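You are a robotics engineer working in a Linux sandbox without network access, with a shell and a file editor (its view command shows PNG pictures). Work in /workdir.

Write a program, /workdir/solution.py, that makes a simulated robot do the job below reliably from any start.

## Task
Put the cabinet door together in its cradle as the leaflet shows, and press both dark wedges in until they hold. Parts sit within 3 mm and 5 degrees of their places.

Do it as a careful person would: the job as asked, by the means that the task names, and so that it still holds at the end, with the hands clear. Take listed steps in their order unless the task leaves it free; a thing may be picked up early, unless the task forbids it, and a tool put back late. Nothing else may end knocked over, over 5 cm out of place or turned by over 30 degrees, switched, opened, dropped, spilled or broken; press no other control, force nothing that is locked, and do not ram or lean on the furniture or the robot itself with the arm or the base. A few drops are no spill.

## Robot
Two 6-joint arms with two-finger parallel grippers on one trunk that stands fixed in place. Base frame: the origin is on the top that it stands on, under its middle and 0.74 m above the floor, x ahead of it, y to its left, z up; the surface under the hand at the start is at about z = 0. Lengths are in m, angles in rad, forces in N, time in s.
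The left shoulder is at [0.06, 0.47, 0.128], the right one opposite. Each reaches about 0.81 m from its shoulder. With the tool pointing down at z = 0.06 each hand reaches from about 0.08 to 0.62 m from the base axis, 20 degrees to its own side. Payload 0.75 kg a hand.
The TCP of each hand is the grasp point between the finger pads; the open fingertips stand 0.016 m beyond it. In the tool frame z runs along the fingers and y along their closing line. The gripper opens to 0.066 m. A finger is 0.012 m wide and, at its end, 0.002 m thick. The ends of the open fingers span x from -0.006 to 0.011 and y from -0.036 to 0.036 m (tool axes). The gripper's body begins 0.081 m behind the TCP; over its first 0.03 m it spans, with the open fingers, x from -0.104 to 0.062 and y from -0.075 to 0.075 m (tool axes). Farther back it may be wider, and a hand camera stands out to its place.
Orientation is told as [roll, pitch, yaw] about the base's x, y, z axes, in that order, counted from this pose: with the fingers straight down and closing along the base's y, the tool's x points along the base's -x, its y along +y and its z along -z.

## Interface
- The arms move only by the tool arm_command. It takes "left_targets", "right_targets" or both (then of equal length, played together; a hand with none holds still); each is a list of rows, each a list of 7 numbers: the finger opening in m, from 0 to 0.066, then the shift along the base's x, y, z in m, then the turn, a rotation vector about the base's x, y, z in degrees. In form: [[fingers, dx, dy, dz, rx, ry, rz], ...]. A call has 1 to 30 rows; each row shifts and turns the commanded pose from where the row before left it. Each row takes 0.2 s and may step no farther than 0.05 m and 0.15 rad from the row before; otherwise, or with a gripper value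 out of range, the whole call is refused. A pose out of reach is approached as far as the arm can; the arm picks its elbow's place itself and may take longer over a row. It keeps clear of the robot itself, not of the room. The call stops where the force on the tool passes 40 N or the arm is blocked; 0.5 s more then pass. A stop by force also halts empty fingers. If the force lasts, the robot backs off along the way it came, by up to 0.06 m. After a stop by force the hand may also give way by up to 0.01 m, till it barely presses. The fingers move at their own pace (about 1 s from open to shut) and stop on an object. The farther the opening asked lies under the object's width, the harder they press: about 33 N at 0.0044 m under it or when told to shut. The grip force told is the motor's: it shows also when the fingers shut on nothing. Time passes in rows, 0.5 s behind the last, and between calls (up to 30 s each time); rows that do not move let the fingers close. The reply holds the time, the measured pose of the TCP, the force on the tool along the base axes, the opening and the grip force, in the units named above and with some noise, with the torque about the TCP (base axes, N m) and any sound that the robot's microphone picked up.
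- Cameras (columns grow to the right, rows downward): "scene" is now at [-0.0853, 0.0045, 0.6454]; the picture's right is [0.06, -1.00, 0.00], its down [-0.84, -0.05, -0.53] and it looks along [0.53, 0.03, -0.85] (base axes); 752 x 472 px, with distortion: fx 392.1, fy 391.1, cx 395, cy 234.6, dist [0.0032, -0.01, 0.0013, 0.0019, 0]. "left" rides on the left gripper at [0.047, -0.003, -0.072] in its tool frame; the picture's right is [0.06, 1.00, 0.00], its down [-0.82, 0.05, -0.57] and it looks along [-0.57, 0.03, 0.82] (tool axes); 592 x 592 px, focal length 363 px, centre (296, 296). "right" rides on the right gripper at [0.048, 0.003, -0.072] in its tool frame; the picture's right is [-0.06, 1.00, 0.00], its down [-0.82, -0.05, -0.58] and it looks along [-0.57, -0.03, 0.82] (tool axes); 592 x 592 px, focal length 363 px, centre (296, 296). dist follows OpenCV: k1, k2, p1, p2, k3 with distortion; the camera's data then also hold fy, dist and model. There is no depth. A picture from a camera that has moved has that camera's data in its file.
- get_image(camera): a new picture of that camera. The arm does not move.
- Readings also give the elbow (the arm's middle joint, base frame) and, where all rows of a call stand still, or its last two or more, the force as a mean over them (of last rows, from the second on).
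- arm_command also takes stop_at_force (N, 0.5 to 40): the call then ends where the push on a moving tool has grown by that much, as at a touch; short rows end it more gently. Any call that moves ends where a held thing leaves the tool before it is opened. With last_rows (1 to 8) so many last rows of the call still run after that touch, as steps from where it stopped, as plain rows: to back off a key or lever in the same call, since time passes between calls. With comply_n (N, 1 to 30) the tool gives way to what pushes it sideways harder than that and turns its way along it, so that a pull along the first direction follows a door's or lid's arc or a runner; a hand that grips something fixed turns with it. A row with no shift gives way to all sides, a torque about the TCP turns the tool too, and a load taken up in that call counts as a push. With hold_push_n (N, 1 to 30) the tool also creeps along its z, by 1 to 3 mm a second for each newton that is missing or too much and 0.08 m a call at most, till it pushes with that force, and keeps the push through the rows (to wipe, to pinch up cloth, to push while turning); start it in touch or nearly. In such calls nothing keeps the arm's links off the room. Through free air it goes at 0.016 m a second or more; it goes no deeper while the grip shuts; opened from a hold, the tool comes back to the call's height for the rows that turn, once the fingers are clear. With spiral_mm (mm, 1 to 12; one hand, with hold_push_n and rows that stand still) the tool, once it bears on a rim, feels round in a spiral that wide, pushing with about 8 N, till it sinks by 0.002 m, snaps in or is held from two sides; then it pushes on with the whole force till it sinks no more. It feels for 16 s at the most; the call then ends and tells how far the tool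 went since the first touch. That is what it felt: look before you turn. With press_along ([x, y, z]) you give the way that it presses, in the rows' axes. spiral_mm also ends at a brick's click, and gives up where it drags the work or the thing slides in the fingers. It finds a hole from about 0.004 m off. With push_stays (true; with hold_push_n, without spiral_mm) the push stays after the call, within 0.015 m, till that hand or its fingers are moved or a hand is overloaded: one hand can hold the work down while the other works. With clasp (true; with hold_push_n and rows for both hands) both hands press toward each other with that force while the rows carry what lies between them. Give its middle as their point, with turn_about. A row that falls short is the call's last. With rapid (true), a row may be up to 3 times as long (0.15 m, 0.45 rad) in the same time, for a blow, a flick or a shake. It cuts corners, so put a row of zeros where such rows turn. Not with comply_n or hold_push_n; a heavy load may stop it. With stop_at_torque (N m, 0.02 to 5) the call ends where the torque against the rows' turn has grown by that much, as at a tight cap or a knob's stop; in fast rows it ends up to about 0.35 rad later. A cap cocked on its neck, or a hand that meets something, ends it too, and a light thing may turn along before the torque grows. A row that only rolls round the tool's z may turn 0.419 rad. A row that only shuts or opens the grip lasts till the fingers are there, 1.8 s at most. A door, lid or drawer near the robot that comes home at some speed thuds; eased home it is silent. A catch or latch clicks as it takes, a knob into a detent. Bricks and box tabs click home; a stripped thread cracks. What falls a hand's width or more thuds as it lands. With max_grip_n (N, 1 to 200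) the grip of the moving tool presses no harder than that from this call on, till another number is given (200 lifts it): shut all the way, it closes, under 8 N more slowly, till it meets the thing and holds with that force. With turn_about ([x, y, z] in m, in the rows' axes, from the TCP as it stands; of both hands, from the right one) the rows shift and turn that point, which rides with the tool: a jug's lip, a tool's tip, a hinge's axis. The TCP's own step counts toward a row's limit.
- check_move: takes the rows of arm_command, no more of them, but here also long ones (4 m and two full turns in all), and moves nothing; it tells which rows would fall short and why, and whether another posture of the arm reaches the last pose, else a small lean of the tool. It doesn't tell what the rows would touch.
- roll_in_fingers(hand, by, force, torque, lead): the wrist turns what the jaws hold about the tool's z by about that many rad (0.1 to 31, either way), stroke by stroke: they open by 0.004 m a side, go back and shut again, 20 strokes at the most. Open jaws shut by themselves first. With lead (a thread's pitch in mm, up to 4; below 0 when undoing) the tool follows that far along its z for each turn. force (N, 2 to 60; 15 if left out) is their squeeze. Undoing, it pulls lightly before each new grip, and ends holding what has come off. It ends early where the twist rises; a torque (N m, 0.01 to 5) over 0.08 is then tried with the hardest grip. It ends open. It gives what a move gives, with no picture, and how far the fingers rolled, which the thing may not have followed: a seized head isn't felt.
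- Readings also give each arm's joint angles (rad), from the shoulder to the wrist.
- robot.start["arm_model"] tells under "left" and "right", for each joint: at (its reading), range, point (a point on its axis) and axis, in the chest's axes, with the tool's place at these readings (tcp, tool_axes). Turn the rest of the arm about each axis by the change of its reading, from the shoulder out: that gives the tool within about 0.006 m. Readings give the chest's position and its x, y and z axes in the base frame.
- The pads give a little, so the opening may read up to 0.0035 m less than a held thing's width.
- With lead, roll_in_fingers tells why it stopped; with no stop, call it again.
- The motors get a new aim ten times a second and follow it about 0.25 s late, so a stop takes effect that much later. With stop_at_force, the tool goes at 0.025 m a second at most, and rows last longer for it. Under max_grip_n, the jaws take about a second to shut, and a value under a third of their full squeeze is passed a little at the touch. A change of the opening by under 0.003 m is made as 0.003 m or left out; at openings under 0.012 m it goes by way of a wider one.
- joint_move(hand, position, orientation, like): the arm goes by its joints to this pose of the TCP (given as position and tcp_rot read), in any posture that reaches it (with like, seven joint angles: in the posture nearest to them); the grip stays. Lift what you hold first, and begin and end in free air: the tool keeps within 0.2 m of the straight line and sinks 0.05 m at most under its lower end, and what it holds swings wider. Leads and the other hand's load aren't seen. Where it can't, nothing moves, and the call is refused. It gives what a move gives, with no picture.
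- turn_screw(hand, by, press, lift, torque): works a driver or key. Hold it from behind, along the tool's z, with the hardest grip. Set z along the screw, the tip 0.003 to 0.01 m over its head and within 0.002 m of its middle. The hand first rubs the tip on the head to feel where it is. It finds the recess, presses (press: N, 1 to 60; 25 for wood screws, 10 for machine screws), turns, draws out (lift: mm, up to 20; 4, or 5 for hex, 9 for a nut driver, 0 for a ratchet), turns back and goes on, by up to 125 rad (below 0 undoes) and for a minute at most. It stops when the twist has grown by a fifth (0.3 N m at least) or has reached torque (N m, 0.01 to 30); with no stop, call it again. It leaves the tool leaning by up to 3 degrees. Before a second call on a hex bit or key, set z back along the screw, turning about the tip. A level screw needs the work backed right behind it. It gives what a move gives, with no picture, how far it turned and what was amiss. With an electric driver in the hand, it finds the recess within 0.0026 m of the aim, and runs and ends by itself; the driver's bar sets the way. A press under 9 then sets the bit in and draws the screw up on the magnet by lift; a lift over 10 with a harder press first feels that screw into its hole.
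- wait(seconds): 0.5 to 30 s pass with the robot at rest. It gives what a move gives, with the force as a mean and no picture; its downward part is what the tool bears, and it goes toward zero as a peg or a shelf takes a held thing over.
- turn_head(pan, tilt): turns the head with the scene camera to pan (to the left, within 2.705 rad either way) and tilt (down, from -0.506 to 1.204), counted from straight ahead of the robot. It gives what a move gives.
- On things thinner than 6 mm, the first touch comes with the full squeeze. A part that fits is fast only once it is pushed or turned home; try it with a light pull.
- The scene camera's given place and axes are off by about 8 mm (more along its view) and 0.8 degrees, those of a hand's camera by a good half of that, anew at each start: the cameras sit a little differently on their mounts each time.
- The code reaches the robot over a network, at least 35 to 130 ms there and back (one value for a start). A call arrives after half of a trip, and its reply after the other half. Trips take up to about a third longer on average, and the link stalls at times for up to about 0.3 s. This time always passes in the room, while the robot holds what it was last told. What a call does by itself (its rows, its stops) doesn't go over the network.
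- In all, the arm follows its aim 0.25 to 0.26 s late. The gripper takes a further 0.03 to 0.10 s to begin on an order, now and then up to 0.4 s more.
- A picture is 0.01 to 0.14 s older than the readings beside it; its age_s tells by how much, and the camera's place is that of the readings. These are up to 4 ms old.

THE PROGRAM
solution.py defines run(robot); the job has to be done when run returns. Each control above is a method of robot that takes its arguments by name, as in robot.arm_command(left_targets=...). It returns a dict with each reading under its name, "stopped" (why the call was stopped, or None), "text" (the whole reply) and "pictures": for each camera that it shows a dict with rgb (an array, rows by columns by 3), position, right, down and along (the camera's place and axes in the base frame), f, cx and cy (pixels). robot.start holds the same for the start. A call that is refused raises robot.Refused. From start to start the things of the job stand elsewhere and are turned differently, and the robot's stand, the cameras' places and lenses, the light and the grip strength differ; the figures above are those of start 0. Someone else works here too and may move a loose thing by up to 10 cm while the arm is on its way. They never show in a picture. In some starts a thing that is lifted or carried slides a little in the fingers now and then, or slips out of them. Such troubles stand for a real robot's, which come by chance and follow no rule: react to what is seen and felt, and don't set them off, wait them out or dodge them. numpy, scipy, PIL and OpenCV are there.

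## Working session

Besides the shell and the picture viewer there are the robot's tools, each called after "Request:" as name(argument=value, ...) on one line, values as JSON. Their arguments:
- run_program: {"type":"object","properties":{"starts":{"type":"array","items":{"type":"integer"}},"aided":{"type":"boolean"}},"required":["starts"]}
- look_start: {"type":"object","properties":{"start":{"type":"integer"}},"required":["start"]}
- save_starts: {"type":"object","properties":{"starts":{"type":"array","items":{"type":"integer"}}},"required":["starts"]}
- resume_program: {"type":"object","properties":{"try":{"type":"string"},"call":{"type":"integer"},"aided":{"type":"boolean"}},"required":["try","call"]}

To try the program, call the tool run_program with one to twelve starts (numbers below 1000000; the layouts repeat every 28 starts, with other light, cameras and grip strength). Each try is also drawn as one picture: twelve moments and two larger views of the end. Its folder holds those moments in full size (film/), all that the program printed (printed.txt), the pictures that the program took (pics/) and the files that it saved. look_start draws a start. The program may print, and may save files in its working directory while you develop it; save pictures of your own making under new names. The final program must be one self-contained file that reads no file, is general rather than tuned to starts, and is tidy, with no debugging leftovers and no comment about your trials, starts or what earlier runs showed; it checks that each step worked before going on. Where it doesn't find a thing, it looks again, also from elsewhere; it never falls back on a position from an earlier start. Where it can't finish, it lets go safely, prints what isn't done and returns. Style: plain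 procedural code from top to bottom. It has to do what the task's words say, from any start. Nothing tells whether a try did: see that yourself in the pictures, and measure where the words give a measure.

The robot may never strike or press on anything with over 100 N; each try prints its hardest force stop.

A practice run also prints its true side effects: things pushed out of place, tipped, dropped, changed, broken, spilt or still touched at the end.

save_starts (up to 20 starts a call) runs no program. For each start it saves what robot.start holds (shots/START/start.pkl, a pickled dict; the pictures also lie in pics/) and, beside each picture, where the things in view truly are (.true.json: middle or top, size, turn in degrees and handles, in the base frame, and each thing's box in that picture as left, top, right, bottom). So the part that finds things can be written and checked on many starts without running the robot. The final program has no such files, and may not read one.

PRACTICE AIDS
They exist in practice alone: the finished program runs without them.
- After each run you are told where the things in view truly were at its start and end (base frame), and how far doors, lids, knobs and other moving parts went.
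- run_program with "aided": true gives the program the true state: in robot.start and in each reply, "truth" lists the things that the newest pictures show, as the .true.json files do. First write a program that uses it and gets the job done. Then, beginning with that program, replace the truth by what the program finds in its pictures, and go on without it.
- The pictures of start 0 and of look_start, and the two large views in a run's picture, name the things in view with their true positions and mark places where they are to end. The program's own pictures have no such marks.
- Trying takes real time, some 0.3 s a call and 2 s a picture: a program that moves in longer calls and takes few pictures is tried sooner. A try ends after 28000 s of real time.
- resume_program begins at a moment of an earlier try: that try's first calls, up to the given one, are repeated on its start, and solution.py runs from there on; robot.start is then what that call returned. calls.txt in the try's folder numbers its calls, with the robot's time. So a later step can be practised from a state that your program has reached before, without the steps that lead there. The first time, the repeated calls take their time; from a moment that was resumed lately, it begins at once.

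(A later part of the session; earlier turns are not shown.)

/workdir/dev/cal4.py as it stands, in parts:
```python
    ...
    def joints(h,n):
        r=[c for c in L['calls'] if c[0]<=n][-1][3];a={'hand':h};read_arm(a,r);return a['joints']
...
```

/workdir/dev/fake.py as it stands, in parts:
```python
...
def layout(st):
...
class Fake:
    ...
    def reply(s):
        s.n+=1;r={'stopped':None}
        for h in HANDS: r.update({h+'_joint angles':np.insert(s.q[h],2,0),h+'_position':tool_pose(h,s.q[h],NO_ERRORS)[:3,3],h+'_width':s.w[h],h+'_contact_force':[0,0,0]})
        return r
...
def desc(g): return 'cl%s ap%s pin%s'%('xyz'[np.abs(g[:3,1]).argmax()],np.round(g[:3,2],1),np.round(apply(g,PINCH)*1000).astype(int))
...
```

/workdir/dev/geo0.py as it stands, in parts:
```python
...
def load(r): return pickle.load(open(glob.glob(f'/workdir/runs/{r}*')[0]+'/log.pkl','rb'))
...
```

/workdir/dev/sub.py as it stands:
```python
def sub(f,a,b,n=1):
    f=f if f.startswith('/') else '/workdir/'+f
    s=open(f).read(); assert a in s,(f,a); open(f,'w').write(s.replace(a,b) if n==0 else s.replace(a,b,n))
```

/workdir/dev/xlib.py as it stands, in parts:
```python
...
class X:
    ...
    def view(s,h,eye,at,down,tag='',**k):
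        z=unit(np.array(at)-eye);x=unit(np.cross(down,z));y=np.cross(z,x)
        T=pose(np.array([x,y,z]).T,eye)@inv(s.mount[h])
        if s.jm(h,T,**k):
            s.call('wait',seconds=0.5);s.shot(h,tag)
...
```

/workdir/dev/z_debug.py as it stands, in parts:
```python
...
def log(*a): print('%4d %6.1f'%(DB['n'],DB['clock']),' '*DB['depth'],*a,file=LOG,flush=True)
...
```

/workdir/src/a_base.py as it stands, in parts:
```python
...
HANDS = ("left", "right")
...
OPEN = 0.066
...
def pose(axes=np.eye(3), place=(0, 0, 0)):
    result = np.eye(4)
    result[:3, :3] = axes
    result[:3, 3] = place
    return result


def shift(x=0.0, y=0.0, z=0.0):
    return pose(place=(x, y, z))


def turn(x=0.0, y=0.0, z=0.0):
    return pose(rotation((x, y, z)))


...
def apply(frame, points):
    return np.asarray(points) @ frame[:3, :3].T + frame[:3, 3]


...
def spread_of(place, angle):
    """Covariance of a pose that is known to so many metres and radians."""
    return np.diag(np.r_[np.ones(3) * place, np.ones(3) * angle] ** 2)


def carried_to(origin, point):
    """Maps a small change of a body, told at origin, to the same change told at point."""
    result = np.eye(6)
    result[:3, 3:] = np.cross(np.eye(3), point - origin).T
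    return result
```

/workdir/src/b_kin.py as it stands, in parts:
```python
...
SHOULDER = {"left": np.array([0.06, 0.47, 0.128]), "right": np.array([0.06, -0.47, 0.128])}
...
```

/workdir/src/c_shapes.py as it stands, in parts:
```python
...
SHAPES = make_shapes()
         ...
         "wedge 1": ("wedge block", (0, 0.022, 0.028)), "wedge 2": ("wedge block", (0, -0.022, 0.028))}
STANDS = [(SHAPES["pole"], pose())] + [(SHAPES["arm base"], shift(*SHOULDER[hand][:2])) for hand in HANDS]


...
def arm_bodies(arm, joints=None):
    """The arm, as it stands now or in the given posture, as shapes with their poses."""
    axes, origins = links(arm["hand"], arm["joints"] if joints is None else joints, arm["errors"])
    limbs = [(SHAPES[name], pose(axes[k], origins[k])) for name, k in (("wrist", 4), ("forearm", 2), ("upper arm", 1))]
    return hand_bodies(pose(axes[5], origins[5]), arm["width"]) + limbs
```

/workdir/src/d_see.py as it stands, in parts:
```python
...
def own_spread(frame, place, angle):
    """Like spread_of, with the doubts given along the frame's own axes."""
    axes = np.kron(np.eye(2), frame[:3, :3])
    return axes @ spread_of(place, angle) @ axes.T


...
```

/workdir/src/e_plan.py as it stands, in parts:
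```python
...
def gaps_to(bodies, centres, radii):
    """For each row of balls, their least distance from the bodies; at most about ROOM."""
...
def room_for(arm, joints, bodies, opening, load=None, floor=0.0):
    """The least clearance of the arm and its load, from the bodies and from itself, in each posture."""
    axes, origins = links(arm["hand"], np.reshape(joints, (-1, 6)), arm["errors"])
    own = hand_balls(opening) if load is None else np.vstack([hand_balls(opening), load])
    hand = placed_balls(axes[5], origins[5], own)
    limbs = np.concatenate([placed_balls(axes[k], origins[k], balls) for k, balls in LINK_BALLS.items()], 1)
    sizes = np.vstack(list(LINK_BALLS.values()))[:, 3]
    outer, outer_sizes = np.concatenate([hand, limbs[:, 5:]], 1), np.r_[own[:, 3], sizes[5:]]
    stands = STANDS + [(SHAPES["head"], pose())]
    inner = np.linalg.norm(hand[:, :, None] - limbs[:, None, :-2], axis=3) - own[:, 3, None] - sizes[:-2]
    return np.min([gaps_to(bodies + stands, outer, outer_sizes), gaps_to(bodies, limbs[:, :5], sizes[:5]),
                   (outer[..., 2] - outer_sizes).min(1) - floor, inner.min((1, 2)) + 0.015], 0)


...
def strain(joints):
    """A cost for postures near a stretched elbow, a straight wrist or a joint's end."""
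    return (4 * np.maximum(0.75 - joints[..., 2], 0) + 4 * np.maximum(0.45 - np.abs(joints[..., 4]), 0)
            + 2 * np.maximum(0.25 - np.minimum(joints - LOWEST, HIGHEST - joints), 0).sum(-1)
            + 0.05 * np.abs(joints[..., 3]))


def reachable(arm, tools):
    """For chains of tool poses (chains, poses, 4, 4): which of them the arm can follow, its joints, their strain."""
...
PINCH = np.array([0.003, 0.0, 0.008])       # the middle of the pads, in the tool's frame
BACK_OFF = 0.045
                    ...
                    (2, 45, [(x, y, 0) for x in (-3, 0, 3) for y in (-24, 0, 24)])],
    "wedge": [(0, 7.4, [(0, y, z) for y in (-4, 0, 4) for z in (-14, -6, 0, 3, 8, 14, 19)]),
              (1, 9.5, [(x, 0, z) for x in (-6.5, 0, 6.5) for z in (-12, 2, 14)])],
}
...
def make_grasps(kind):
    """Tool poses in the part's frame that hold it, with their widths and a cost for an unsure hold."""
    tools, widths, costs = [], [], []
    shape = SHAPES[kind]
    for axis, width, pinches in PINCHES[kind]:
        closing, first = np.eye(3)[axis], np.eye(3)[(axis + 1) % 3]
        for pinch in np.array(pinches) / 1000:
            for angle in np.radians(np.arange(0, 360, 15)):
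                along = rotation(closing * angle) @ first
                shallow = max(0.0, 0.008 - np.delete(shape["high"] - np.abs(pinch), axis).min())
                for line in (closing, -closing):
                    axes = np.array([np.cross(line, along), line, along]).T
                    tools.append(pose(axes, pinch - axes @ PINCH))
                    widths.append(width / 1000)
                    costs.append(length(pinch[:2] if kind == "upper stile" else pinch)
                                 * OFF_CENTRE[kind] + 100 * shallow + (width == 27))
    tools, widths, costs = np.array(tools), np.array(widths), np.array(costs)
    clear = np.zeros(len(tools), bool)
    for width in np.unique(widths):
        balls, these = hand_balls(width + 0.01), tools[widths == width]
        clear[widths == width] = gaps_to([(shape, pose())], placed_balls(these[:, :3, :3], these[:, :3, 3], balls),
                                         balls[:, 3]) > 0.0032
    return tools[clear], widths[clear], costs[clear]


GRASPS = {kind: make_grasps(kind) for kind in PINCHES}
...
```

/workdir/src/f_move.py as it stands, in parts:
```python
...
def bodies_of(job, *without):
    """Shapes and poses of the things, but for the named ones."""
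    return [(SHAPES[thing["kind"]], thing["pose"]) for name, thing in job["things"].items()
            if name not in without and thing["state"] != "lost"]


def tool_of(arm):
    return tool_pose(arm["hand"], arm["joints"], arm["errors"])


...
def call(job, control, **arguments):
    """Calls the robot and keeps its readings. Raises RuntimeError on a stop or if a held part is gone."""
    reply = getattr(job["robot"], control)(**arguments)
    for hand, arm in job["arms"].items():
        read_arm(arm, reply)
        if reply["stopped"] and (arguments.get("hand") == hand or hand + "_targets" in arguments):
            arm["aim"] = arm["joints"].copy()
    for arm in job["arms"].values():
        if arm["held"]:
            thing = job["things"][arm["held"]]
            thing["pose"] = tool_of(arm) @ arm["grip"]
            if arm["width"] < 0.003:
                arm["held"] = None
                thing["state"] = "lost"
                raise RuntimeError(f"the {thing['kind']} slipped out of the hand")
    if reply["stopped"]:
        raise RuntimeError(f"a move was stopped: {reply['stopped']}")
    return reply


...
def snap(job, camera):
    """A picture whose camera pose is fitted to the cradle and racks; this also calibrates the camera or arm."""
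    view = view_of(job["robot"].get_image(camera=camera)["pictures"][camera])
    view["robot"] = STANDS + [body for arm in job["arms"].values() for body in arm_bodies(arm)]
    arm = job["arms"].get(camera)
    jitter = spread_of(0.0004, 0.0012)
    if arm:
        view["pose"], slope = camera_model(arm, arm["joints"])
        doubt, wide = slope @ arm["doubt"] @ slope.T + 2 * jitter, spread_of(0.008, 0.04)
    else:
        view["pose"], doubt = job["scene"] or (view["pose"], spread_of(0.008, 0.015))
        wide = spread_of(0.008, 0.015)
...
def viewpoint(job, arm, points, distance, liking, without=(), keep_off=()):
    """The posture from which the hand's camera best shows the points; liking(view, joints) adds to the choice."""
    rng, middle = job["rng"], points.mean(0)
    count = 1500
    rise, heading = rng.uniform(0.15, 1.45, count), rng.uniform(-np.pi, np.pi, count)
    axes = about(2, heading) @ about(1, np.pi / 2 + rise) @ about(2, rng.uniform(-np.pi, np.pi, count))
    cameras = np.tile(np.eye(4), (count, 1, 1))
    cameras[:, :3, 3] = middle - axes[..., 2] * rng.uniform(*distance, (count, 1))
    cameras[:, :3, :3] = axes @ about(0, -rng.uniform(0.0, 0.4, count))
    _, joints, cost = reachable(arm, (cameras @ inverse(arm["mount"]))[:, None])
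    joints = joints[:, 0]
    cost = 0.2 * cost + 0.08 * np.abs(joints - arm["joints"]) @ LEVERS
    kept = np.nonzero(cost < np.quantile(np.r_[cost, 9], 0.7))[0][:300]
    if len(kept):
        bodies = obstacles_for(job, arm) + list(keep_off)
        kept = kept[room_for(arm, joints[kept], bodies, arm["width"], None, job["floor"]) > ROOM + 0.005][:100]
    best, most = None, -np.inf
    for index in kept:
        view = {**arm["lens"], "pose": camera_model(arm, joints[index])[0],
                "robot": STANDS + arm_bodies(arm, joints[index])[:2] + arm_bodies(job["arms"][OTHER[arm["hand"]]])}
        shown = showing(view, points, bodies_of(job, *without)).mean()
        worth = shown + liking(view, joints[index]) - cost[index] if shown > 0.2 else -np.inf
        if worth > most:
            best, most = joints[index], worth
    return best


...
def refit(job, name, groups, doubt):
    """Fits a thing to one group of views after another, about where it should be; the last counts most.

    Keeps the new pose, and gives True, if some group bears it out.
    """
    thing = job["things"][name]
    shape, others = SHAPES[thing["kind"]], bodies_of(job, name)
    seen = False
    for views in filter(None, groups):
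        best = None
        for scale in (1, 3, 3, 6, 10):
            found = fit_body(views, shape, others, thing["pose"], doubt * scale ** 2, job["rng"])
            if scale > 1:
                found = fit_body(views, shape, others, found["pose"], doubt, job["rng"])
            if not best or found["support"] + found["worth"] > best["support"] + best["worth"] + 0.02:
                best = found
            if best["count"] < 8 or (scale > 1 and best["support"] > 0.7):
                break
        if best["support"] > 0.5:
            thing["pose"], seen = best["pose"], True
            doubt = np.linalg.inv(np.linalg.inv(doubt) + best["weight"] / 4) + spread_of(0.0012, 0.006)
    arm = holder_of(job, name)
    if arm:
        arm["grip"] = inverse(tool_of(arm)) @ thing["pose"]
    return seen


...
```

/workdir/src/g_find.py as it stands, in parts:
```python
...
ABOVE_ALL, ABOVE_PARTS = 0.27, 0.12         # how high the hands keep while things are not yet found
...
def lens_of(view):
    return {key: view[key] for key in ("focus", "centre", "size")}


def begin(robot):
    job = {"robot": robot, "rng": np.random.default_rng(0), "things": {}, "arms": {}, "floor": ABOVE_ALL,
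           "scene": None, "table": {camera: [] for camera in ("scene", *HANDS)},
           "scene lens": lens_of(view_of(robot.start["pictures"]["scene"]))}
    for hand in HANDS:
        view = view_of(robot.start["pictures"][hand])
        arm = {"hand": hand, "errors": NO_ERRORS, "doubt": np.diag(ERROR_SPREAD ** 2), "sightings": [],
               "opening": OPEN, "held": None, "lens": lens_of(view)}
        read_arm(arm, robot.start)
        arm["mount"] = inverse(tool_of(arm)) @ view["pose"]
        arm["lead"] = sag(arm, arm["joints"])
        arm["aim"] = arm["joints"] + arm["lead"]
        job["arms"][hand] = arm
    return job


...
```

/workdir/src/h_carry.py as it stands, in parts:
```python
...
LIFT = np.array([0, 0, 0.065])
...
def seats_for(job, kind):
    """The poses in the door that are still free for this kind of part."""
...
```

View /workdir/v/a.png

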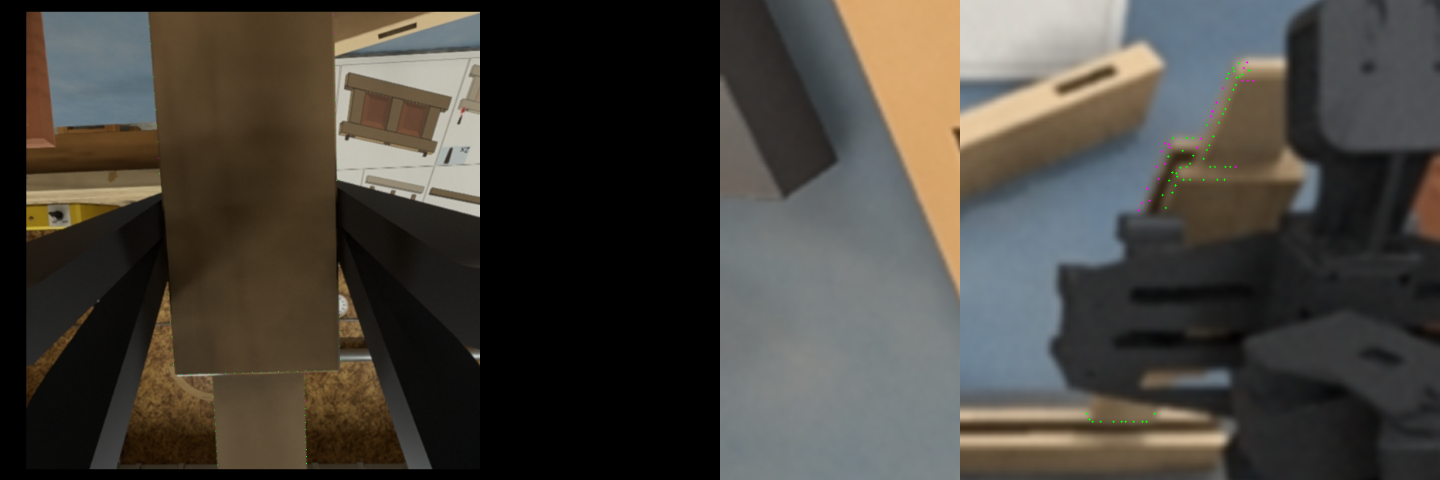

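```bash
cd /workdir; export OMP_NUM_THREADS=1; python - <<'E'
import pickle
L=pickle.load(open('runs/014_start41/log.pkl','rb'));C={c[0]:c for c in L['calls']}
print({k:v for k,v in C[674][3].items() if 'left' not in k and 'right' not in k})
print([C[n][3]['left_width'] for n in (811,812,813)])
E
grep -n "snap\|thud" runs/014_start41/calls.txt runs/014_start29/calls.txt | head -5 | cut -c1-300; python dev/fake.py 27 -v | grep -v watch | cut -c1-150; cat > /tmp/l27.py <<'E'
import sys;sys.argv=['x'];exec(open('/workdir/dev/fake.py').read().split("if __name__")[0])
C,th=layout(27)
for k,t in th.items():
    if t['state']=='loose' and t['kind'] in('rail','upper stile','leaflet'): print(k,t['pose'][:3,3].round(3),t['pose'][:3,2].round(2),t['pose'][:3,0].round(2),t.get('true'))
E
python /tmp/l27.py
```

```text
{'stopped': None, 'clock': 713.8, 'chest position': [0.0001, 0.0001, 0.128], 'chest axes': [[1.0, 0.0, 0.0002], [0.0, 1.0, -0.0001], [-0.0002, 0.0001, 1.0]], 'head pan, tilt': [-0.002, 1.0], 'heard': 'snap'}
[0.0186, 0.0186, 0.0255]
   grasp rail 3 left cly ap[-0.9  0.   0.5] pin[0 0 0] toolz [ 0.17  0.02 -0.98] open 0.066
   grasp rail 3 right clx ap[ 0. -0. -1.] pin[ 0  0 32] toolz [0.15 0.8  0.58] open 0.036
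   put toolz [ 0. -0. -1.] [ 0.95  0.27  1.44 -0.    1.42 -0.63]
   grasp rail 2 left cly ap[ 1.   0.  -0.3] pin[-4  0  0] toolz [ 0.08 -0.24 -0.97] open 0.066
   grasp rail 2 right clx ap[-0.  -0.9  0.5] pin[  0   0 -32] toolz [0.46 0.67 0.58] open 0.036
   put toolz [-0.    0.87 -0.5 ] [ 1.08  0.72  1.05  0.88  0.56 -1.06]
Trying again: the rail lies where the fingers can't take it.
27 [0.315 0.03 ] 14 pen-0.00 L(0.1) <22 R> [end -0.15 0.0] L(0.5) <18 R> [end 0.15 0.0] FAIL the rail lies where the fingers can't take it | cpu 20 ca
upper stile [0.195 0.052 0.023] [0. 0. 1.] [ 0.98 -0.19  0.  ] None
leaflet [0.674 0.095 0.   ] [0. 0. 1.] [ 1.   -0.02  0.  ] None
rail 1 [0.382 0.041 0.01 ] [-0.07  1.    0.  ] [-0.  0. -1.] middle rail
rail 2 [0.486 0.194 0.01 ] [-0.33  0.95  0.  ] [-0.  0. -1.] end rail
rail 3 [0.388 0.105 0.038] [ 0.93  0.11 -0.34] [0.34 0.04 0.94] end rail
```

View /workdir/shots/27/pics/000_scene.png

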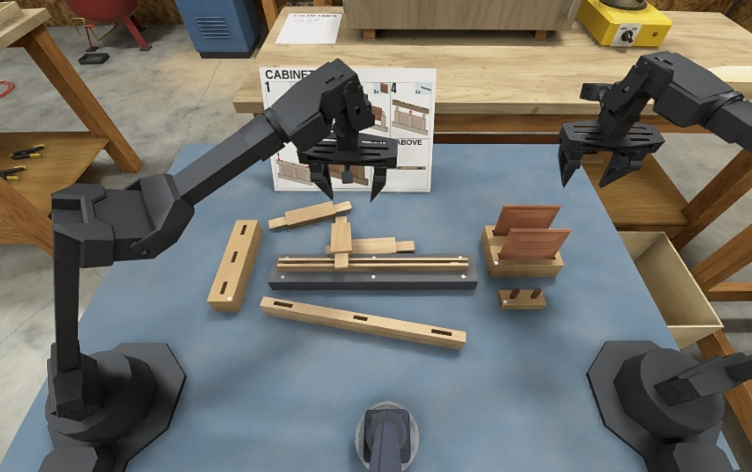

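```bash
cd /workdir; export OMP_NUM_THREADS=1; cat >> /tmp/l27.py <<'E'
R=Fake(27);job=begin(R);job['jig'],job['things']=C,th
for k in('rail 2','rail 3'): th.pop(k)
t=th['rail 1'];tools,widths,costs=GRASPS['rail']
for door in (0,1):
  if door:
    for i,s in enumerate(seats_for(job,'end rail')): th['r%d'%i]=dict(kind='end rail',pose=s,seat=s,state='placed')
  for h,arm in job['arms'].items():
    T=t['pose']@tools;ch=np.stack([T@shift(z=-BACK_OFF),T,shift(*LIFT)@T],1);idx,j,c=reachable(arm,ch)
    r=np.array([[room_for(arm,j[k,s],bodies_of(job,'rail 1'),widths[idx[k]]+.01)[0] for s in range(3)] for k in range(len(idx))])
    for k in np.argsort(-r.min(1))[:4]: print(door,h,desc(tools[idx[k]]),widths[idx[k]],(r[k]*1000).round(1),c[k].round(2))
print((widths==.027).sum(), sorted({desc(g) for g in tools[widths==.027]})[:40])
E
python /tmp/l27.py | tail -17 | cut -c1-900
```

```text
0 left cly ap[1. 0. 0.] pin[-1  0 76] 0.027 [13.4 -4.8 32. ] 0.0
0 left cly ap[1. 0. 0.] pin[-1  0 76] 0.027 [13.3 -4.9 32. ] 0.0
0 left cly ap[1. 0. 0.] pin[ 1  0 76] 0.027 [10.6 -5.  29.6] 0.0
0 left cly ap[1. 0. 0.] pin[ 1  0 76] 0.027 [10.7 -5.  29.6] 0.0
0 right cly ap[1.  0.  0.3] pin[ -1   0 -76] 0.027 [19.9  3.2 32. ] 0.62
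0 right cly ap[1.  0.  0.3] pin[ -1   0 -76] 0.027 [19.9  3.2 32. ] 0.01
0 right cly ap[1. 0. 0.] pin[ -1   0 -76] 0.027 [19.9  2.7 32. ] 0.0
0 right cly ap[1. 0. 0.] pin[ -1   0 -76] 0.027 [20.1  2.6 32. ] 0.0
1 left cly ap[1. 0. 0.] pin[-1  0 76] 0.027 [13.4 -4.8 15.9] 0.0
1 left cly ap[1. 0. 0.] pin[-1  0 76] 0.027 [13.3 -4.9 21.8] 0.0
1 left cly ap[1. 0. 0.] pin[ 1  0 76] 0.027 [10.6 -5.  21.8] 0.0
1 left cly ap[1. 0. 0.] pin[ 1  0 76] 0.027 [10.7 -5.  15.9] 0.0
1 right cly ap[1.  0.  0.3] pin[ -1   0 -76] 0.027 [-0.9 -0.8 10.7] 0.01
1 right cly ap[1.  0.  0.3] pin[ -1   0 -76] 0.027 [-0.9 -0.8 10.7] 0.63
1 right cly ap[1.  0.  0.3] pin[  1   0 -76] 0.027 [-0.9 -2.6 10.7] 0.63
1 right cly ap[1.  0.  0.3] pin[  1   0 -76] 0.027 [-0.9 -2.6 10.7] 0.01
104 ['cly ap[ 0.  0. -1.] pin[ 1  0 76]', 'cly ap[ 0.  0. -1.] pin[ 2  0 76]', 'cly ap[ 0.  0. -1.] pin[-1  0 76]', 'cly ap[ 0.  0. -1.] pin[-2  0 76]', 'cly ap[ 0.3  0.  -1. ] pin[ 2  0 76]', 'cly ap[ 0.3  0.  -1. ] pin[-2  0 76]', 'cly ap[ 0.5  0.  -0.9] pin[ 2  0 76]', 'cly ap[ 0.5  0.  -0.9] pin[-2  0 76]', 'cly ap[ 0.7  0.  -0.7] pin[ 1  0 76]', 'cly ap[ 0.7  0.  -0.7] pin[ 2  0 76]', 'cly ap[ 0.7  0.  -0.7] pin[-1  0 76]', 'cly ap[ 0.7  0.  -0.7] pin[-2  0 76]', 'cly ap[ 0.9  0.  -0.5] pin[ 1  0 76]', 'cly ap[ 0.9  0.  -0.5] pin[ 2  0 76]', 'cly ap[ 0.9  0.  -0.5] pin[-1  0 76]', 'cly ap[ 0.9  0.  -0.5] pin[-2  0 76]', 'cly ap[ 1.   0.  -0.3] pin[ 1  0 76]', 'cly ap[ 1.   0.  -0.3] pin[ 2  0 76]', 'cly ap[ 1.   0.  -0.3] pin[-1  0 76]', 'cly ap[ 1.   0.  -0.3] pin[-2  0 76]', 'cly ap[-0.3  0.   1. ] pin[  1   0 -76]', 'cly ap[-0.3  0.   1. ] pin[  2   0 -76]', 'cly ap[-0.3  0.   1.
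```

```bash
cd /workdir; cat dev/sub.py
python - <<'E'
exec(open('dev/sub.py').read())
# --- stands follow the calibration
sub('src/c_shapes.py','''STANDS = [(SHAPES["pole"], pose())] + [(SHAPES["arm base"], shift(*SHOULDER[hand][:2])) for hand in HANDS]
''','''POLE = [(SHAPES["pole"], pose())]


def base_of(arm):
    return SHAPES["arm base"], shift(*SHOULDER[arm["hand"]][:2] + arm["errors"][:2])
''')
sub('src/c_shapes.py','''arm["width"]) + limbs
''','''arm["width"]) + limbs + [base_of(arm)]
''')
sub('src/e_plan.py','''    stands = STANDS + [(SHAPES["head"], pose())]
''','''    trunk = POLE + [(SHAPES["head"], pose())]
''')
sub('src/e_plan.py','''    return np.min([gaps_to(bodies + stands, outer, outer_sizes), gaps_to(bodies, limbs[:, :5], sizes[:5]),
                   (outer[..., 2] - outer_sizes).min(1) - floor, inner.min((1, 2)) + 0.015], 0)''','''    return np.min([gaps_to(bodies + trunk, outer, outer_sizes), gaps_to(bodies, limbs[:, :5], sizes[:5]),
                   gaps_to([base_of(arm)], outer, outer_sizes + 0.012),
                   (outer[..., 2] - outer_sizes).min(1) - floor, inner.min((1, 2)) + 0.015], 0)''')
sub('src/e_plan.py','''    """A cost for postures near a stretched elbow, a straight wrist or a joint's end."""
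    return (4 * np.maximum(0.75 - joints[..., 2], 0) + 4 * np.maximum(0.45 - np.abs(joints[..., 4]), 0)
''','''    """A cost for postures near a stretched or folded elbow, a straight wrist or a joint's end."""
    return (4 * np.maximum(np.abs(joints[..., 2] - 1.6) - 0.85, 0) + 4 * np.maximum(0.45 - np.abs(joints[..., 4]), 0)
''')
sub('src/e_plan.py','''    "wedge": [(0, 7.4, [(0, y, z) for y in (-4, 0, 4) for z in (-14, -6, 0, 3, 8, 14, 19)]),
              (1, 9.5, [(x, 0, z) for x in (-6.5, 0, 6.5) for z in (-12, 2, 14)])],''','''    "wedge": [(0, 7.4, [(0, y, z) for y in (-3, 0, 3) for z in (-14, 0, 8, 14, 17, 19)]),
              (1, 9.5, [(x, 0, z) for x in (-6.5, 0, 6.5) for z in (-12, 2, 14)])],''')
sub('src/e_plan.py','np.arange(0, 360, 15)):\n                along','np.arange(0, 360, 7.5 if kind == "wedge" else 15)):\n                along')
sub('src/f_move.py','''    view["robot"] = STANDS + [body''','''    view["robot"] = POLE + [body''')
sub('src/f_move.py','''"robot": STANDS + arm_bodies(arm, joints[index])[:2]''','''"robot": POLE + arm_bodies(arm, joints[index])[:2]''')
sub('src/f_move.py','''    reply = getattr(job["robot"], control)(**arguments)
    for hand''','''    reply = getattr(job["robot"], control)(**arguments)
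    job["snaps"] += "snap" in str(reply.get("heard"))
    for hand''')
sub('src/f_move.py','''    Keeps the new pose, and gives True, if some group bears it out.
    """
    thing = job["things"][name]
    shape, others = SHAPES[thing["kind"]], bodies_of(job, name)
    seen = False
''','''    Gives 1, and keeps the new pose, if some group bears it out; else -1 if one speaks against it; else 0.
    """
    thing = job["things"][name]
    shape, others = SHAPES[thing["kind"]], bodies_of(job, name)
    verdict = 0
''')
sub('src/f_move.py','''            if not best or found["support"] + found["worth"] > best["support"] + best["worth"] + 0.02:
''','''            if not best or found["support"] + found["worth"] > best["support"] + best["worth"] + 0.02 * scale:
''')
sub('src/f_move.py','''            thing["pose"], seen = best["pose"], True
            doubt = np.linalg.inv(np.linalg.inv(doubt) + best["weight"] / 4) + spread_of(0.0012, 0.006)
''','''            thing["pose"], verdict = best["pose"], 1
            doubt = np.linalg.inv(np.linalg.inv(doubt) + best["weight"] / 4) + spread_of(0.0012, 0.006)
        elif not verdict and best["support"] < 0.35 and best["count"] > 20:
            verdict = -1
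''')
s=open('src/f_move.py').read()
s=s[:s.index('    return seen\n')]+'''    return verdict


def measure_held(job, arm, *groups):
    """Finds how the part lies in the hand. It can slide between the pads and turn about their line."""
    tool, thing, grip = tool_of(arm), job["things"][arm["held"]], arm["grip"]
    for angle in (0, 0.5, -0.5, 1, -1, 1.5, -1.5):
        thing["pose"] = tool @ shift(*PINCH) @ turn(y=angle) @ shift(*-PINCH) @ grip
        carry = carried_to(apply(tool, PINCH), thing["pose"][:3, 3])
        doubt = carry @ own_spread(tool, np.array([0.003, 0.0015, 0.003]), np.array([0.015, 0.04, 0.015])) @ carry.T
        if refit(job, arm["held"], groups, doubt) >= (1 if angle else 0):
            return
    arm["grip"], thing["pose"] = grip, tool @ grip
    raise RuntimeError(f"the {thing['kind']} can't be made out in the hand")

'''
open('src/f_move.py','w').write(s)
sub('src/g_find.py','''"floor": ABOVE_ALL,
           "scene": None,''','''"floor": ABOVE_ALL,
           "snaps": 0, "scene": None,''')
sub('src/g_find.py','''"opening": OPEN, "held": None, "lens": lens_of(view)}''','''"opening": OPEN, "held": None, "lens": lens_of(view), "failed": []}''')
E
grep -n "STANDS" src/*.py dev/*.py | cut -c1-140
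```

```text
def sub(f,a,b,n=1):
    f=f if f.startswith('/') else '/workdir/'+f
    s=open(f).read(); assert a in s,(f,a); open(f,'w').write(s.replace(a,b) if n==0 else s.replace(a,b,n))
src/h_carry.py:227:    room = gaps_to(bodies + STANDS, placed_balls(frames[:, :3, :3], frames[:, :3, 3], rim), rim[:, 3])
```

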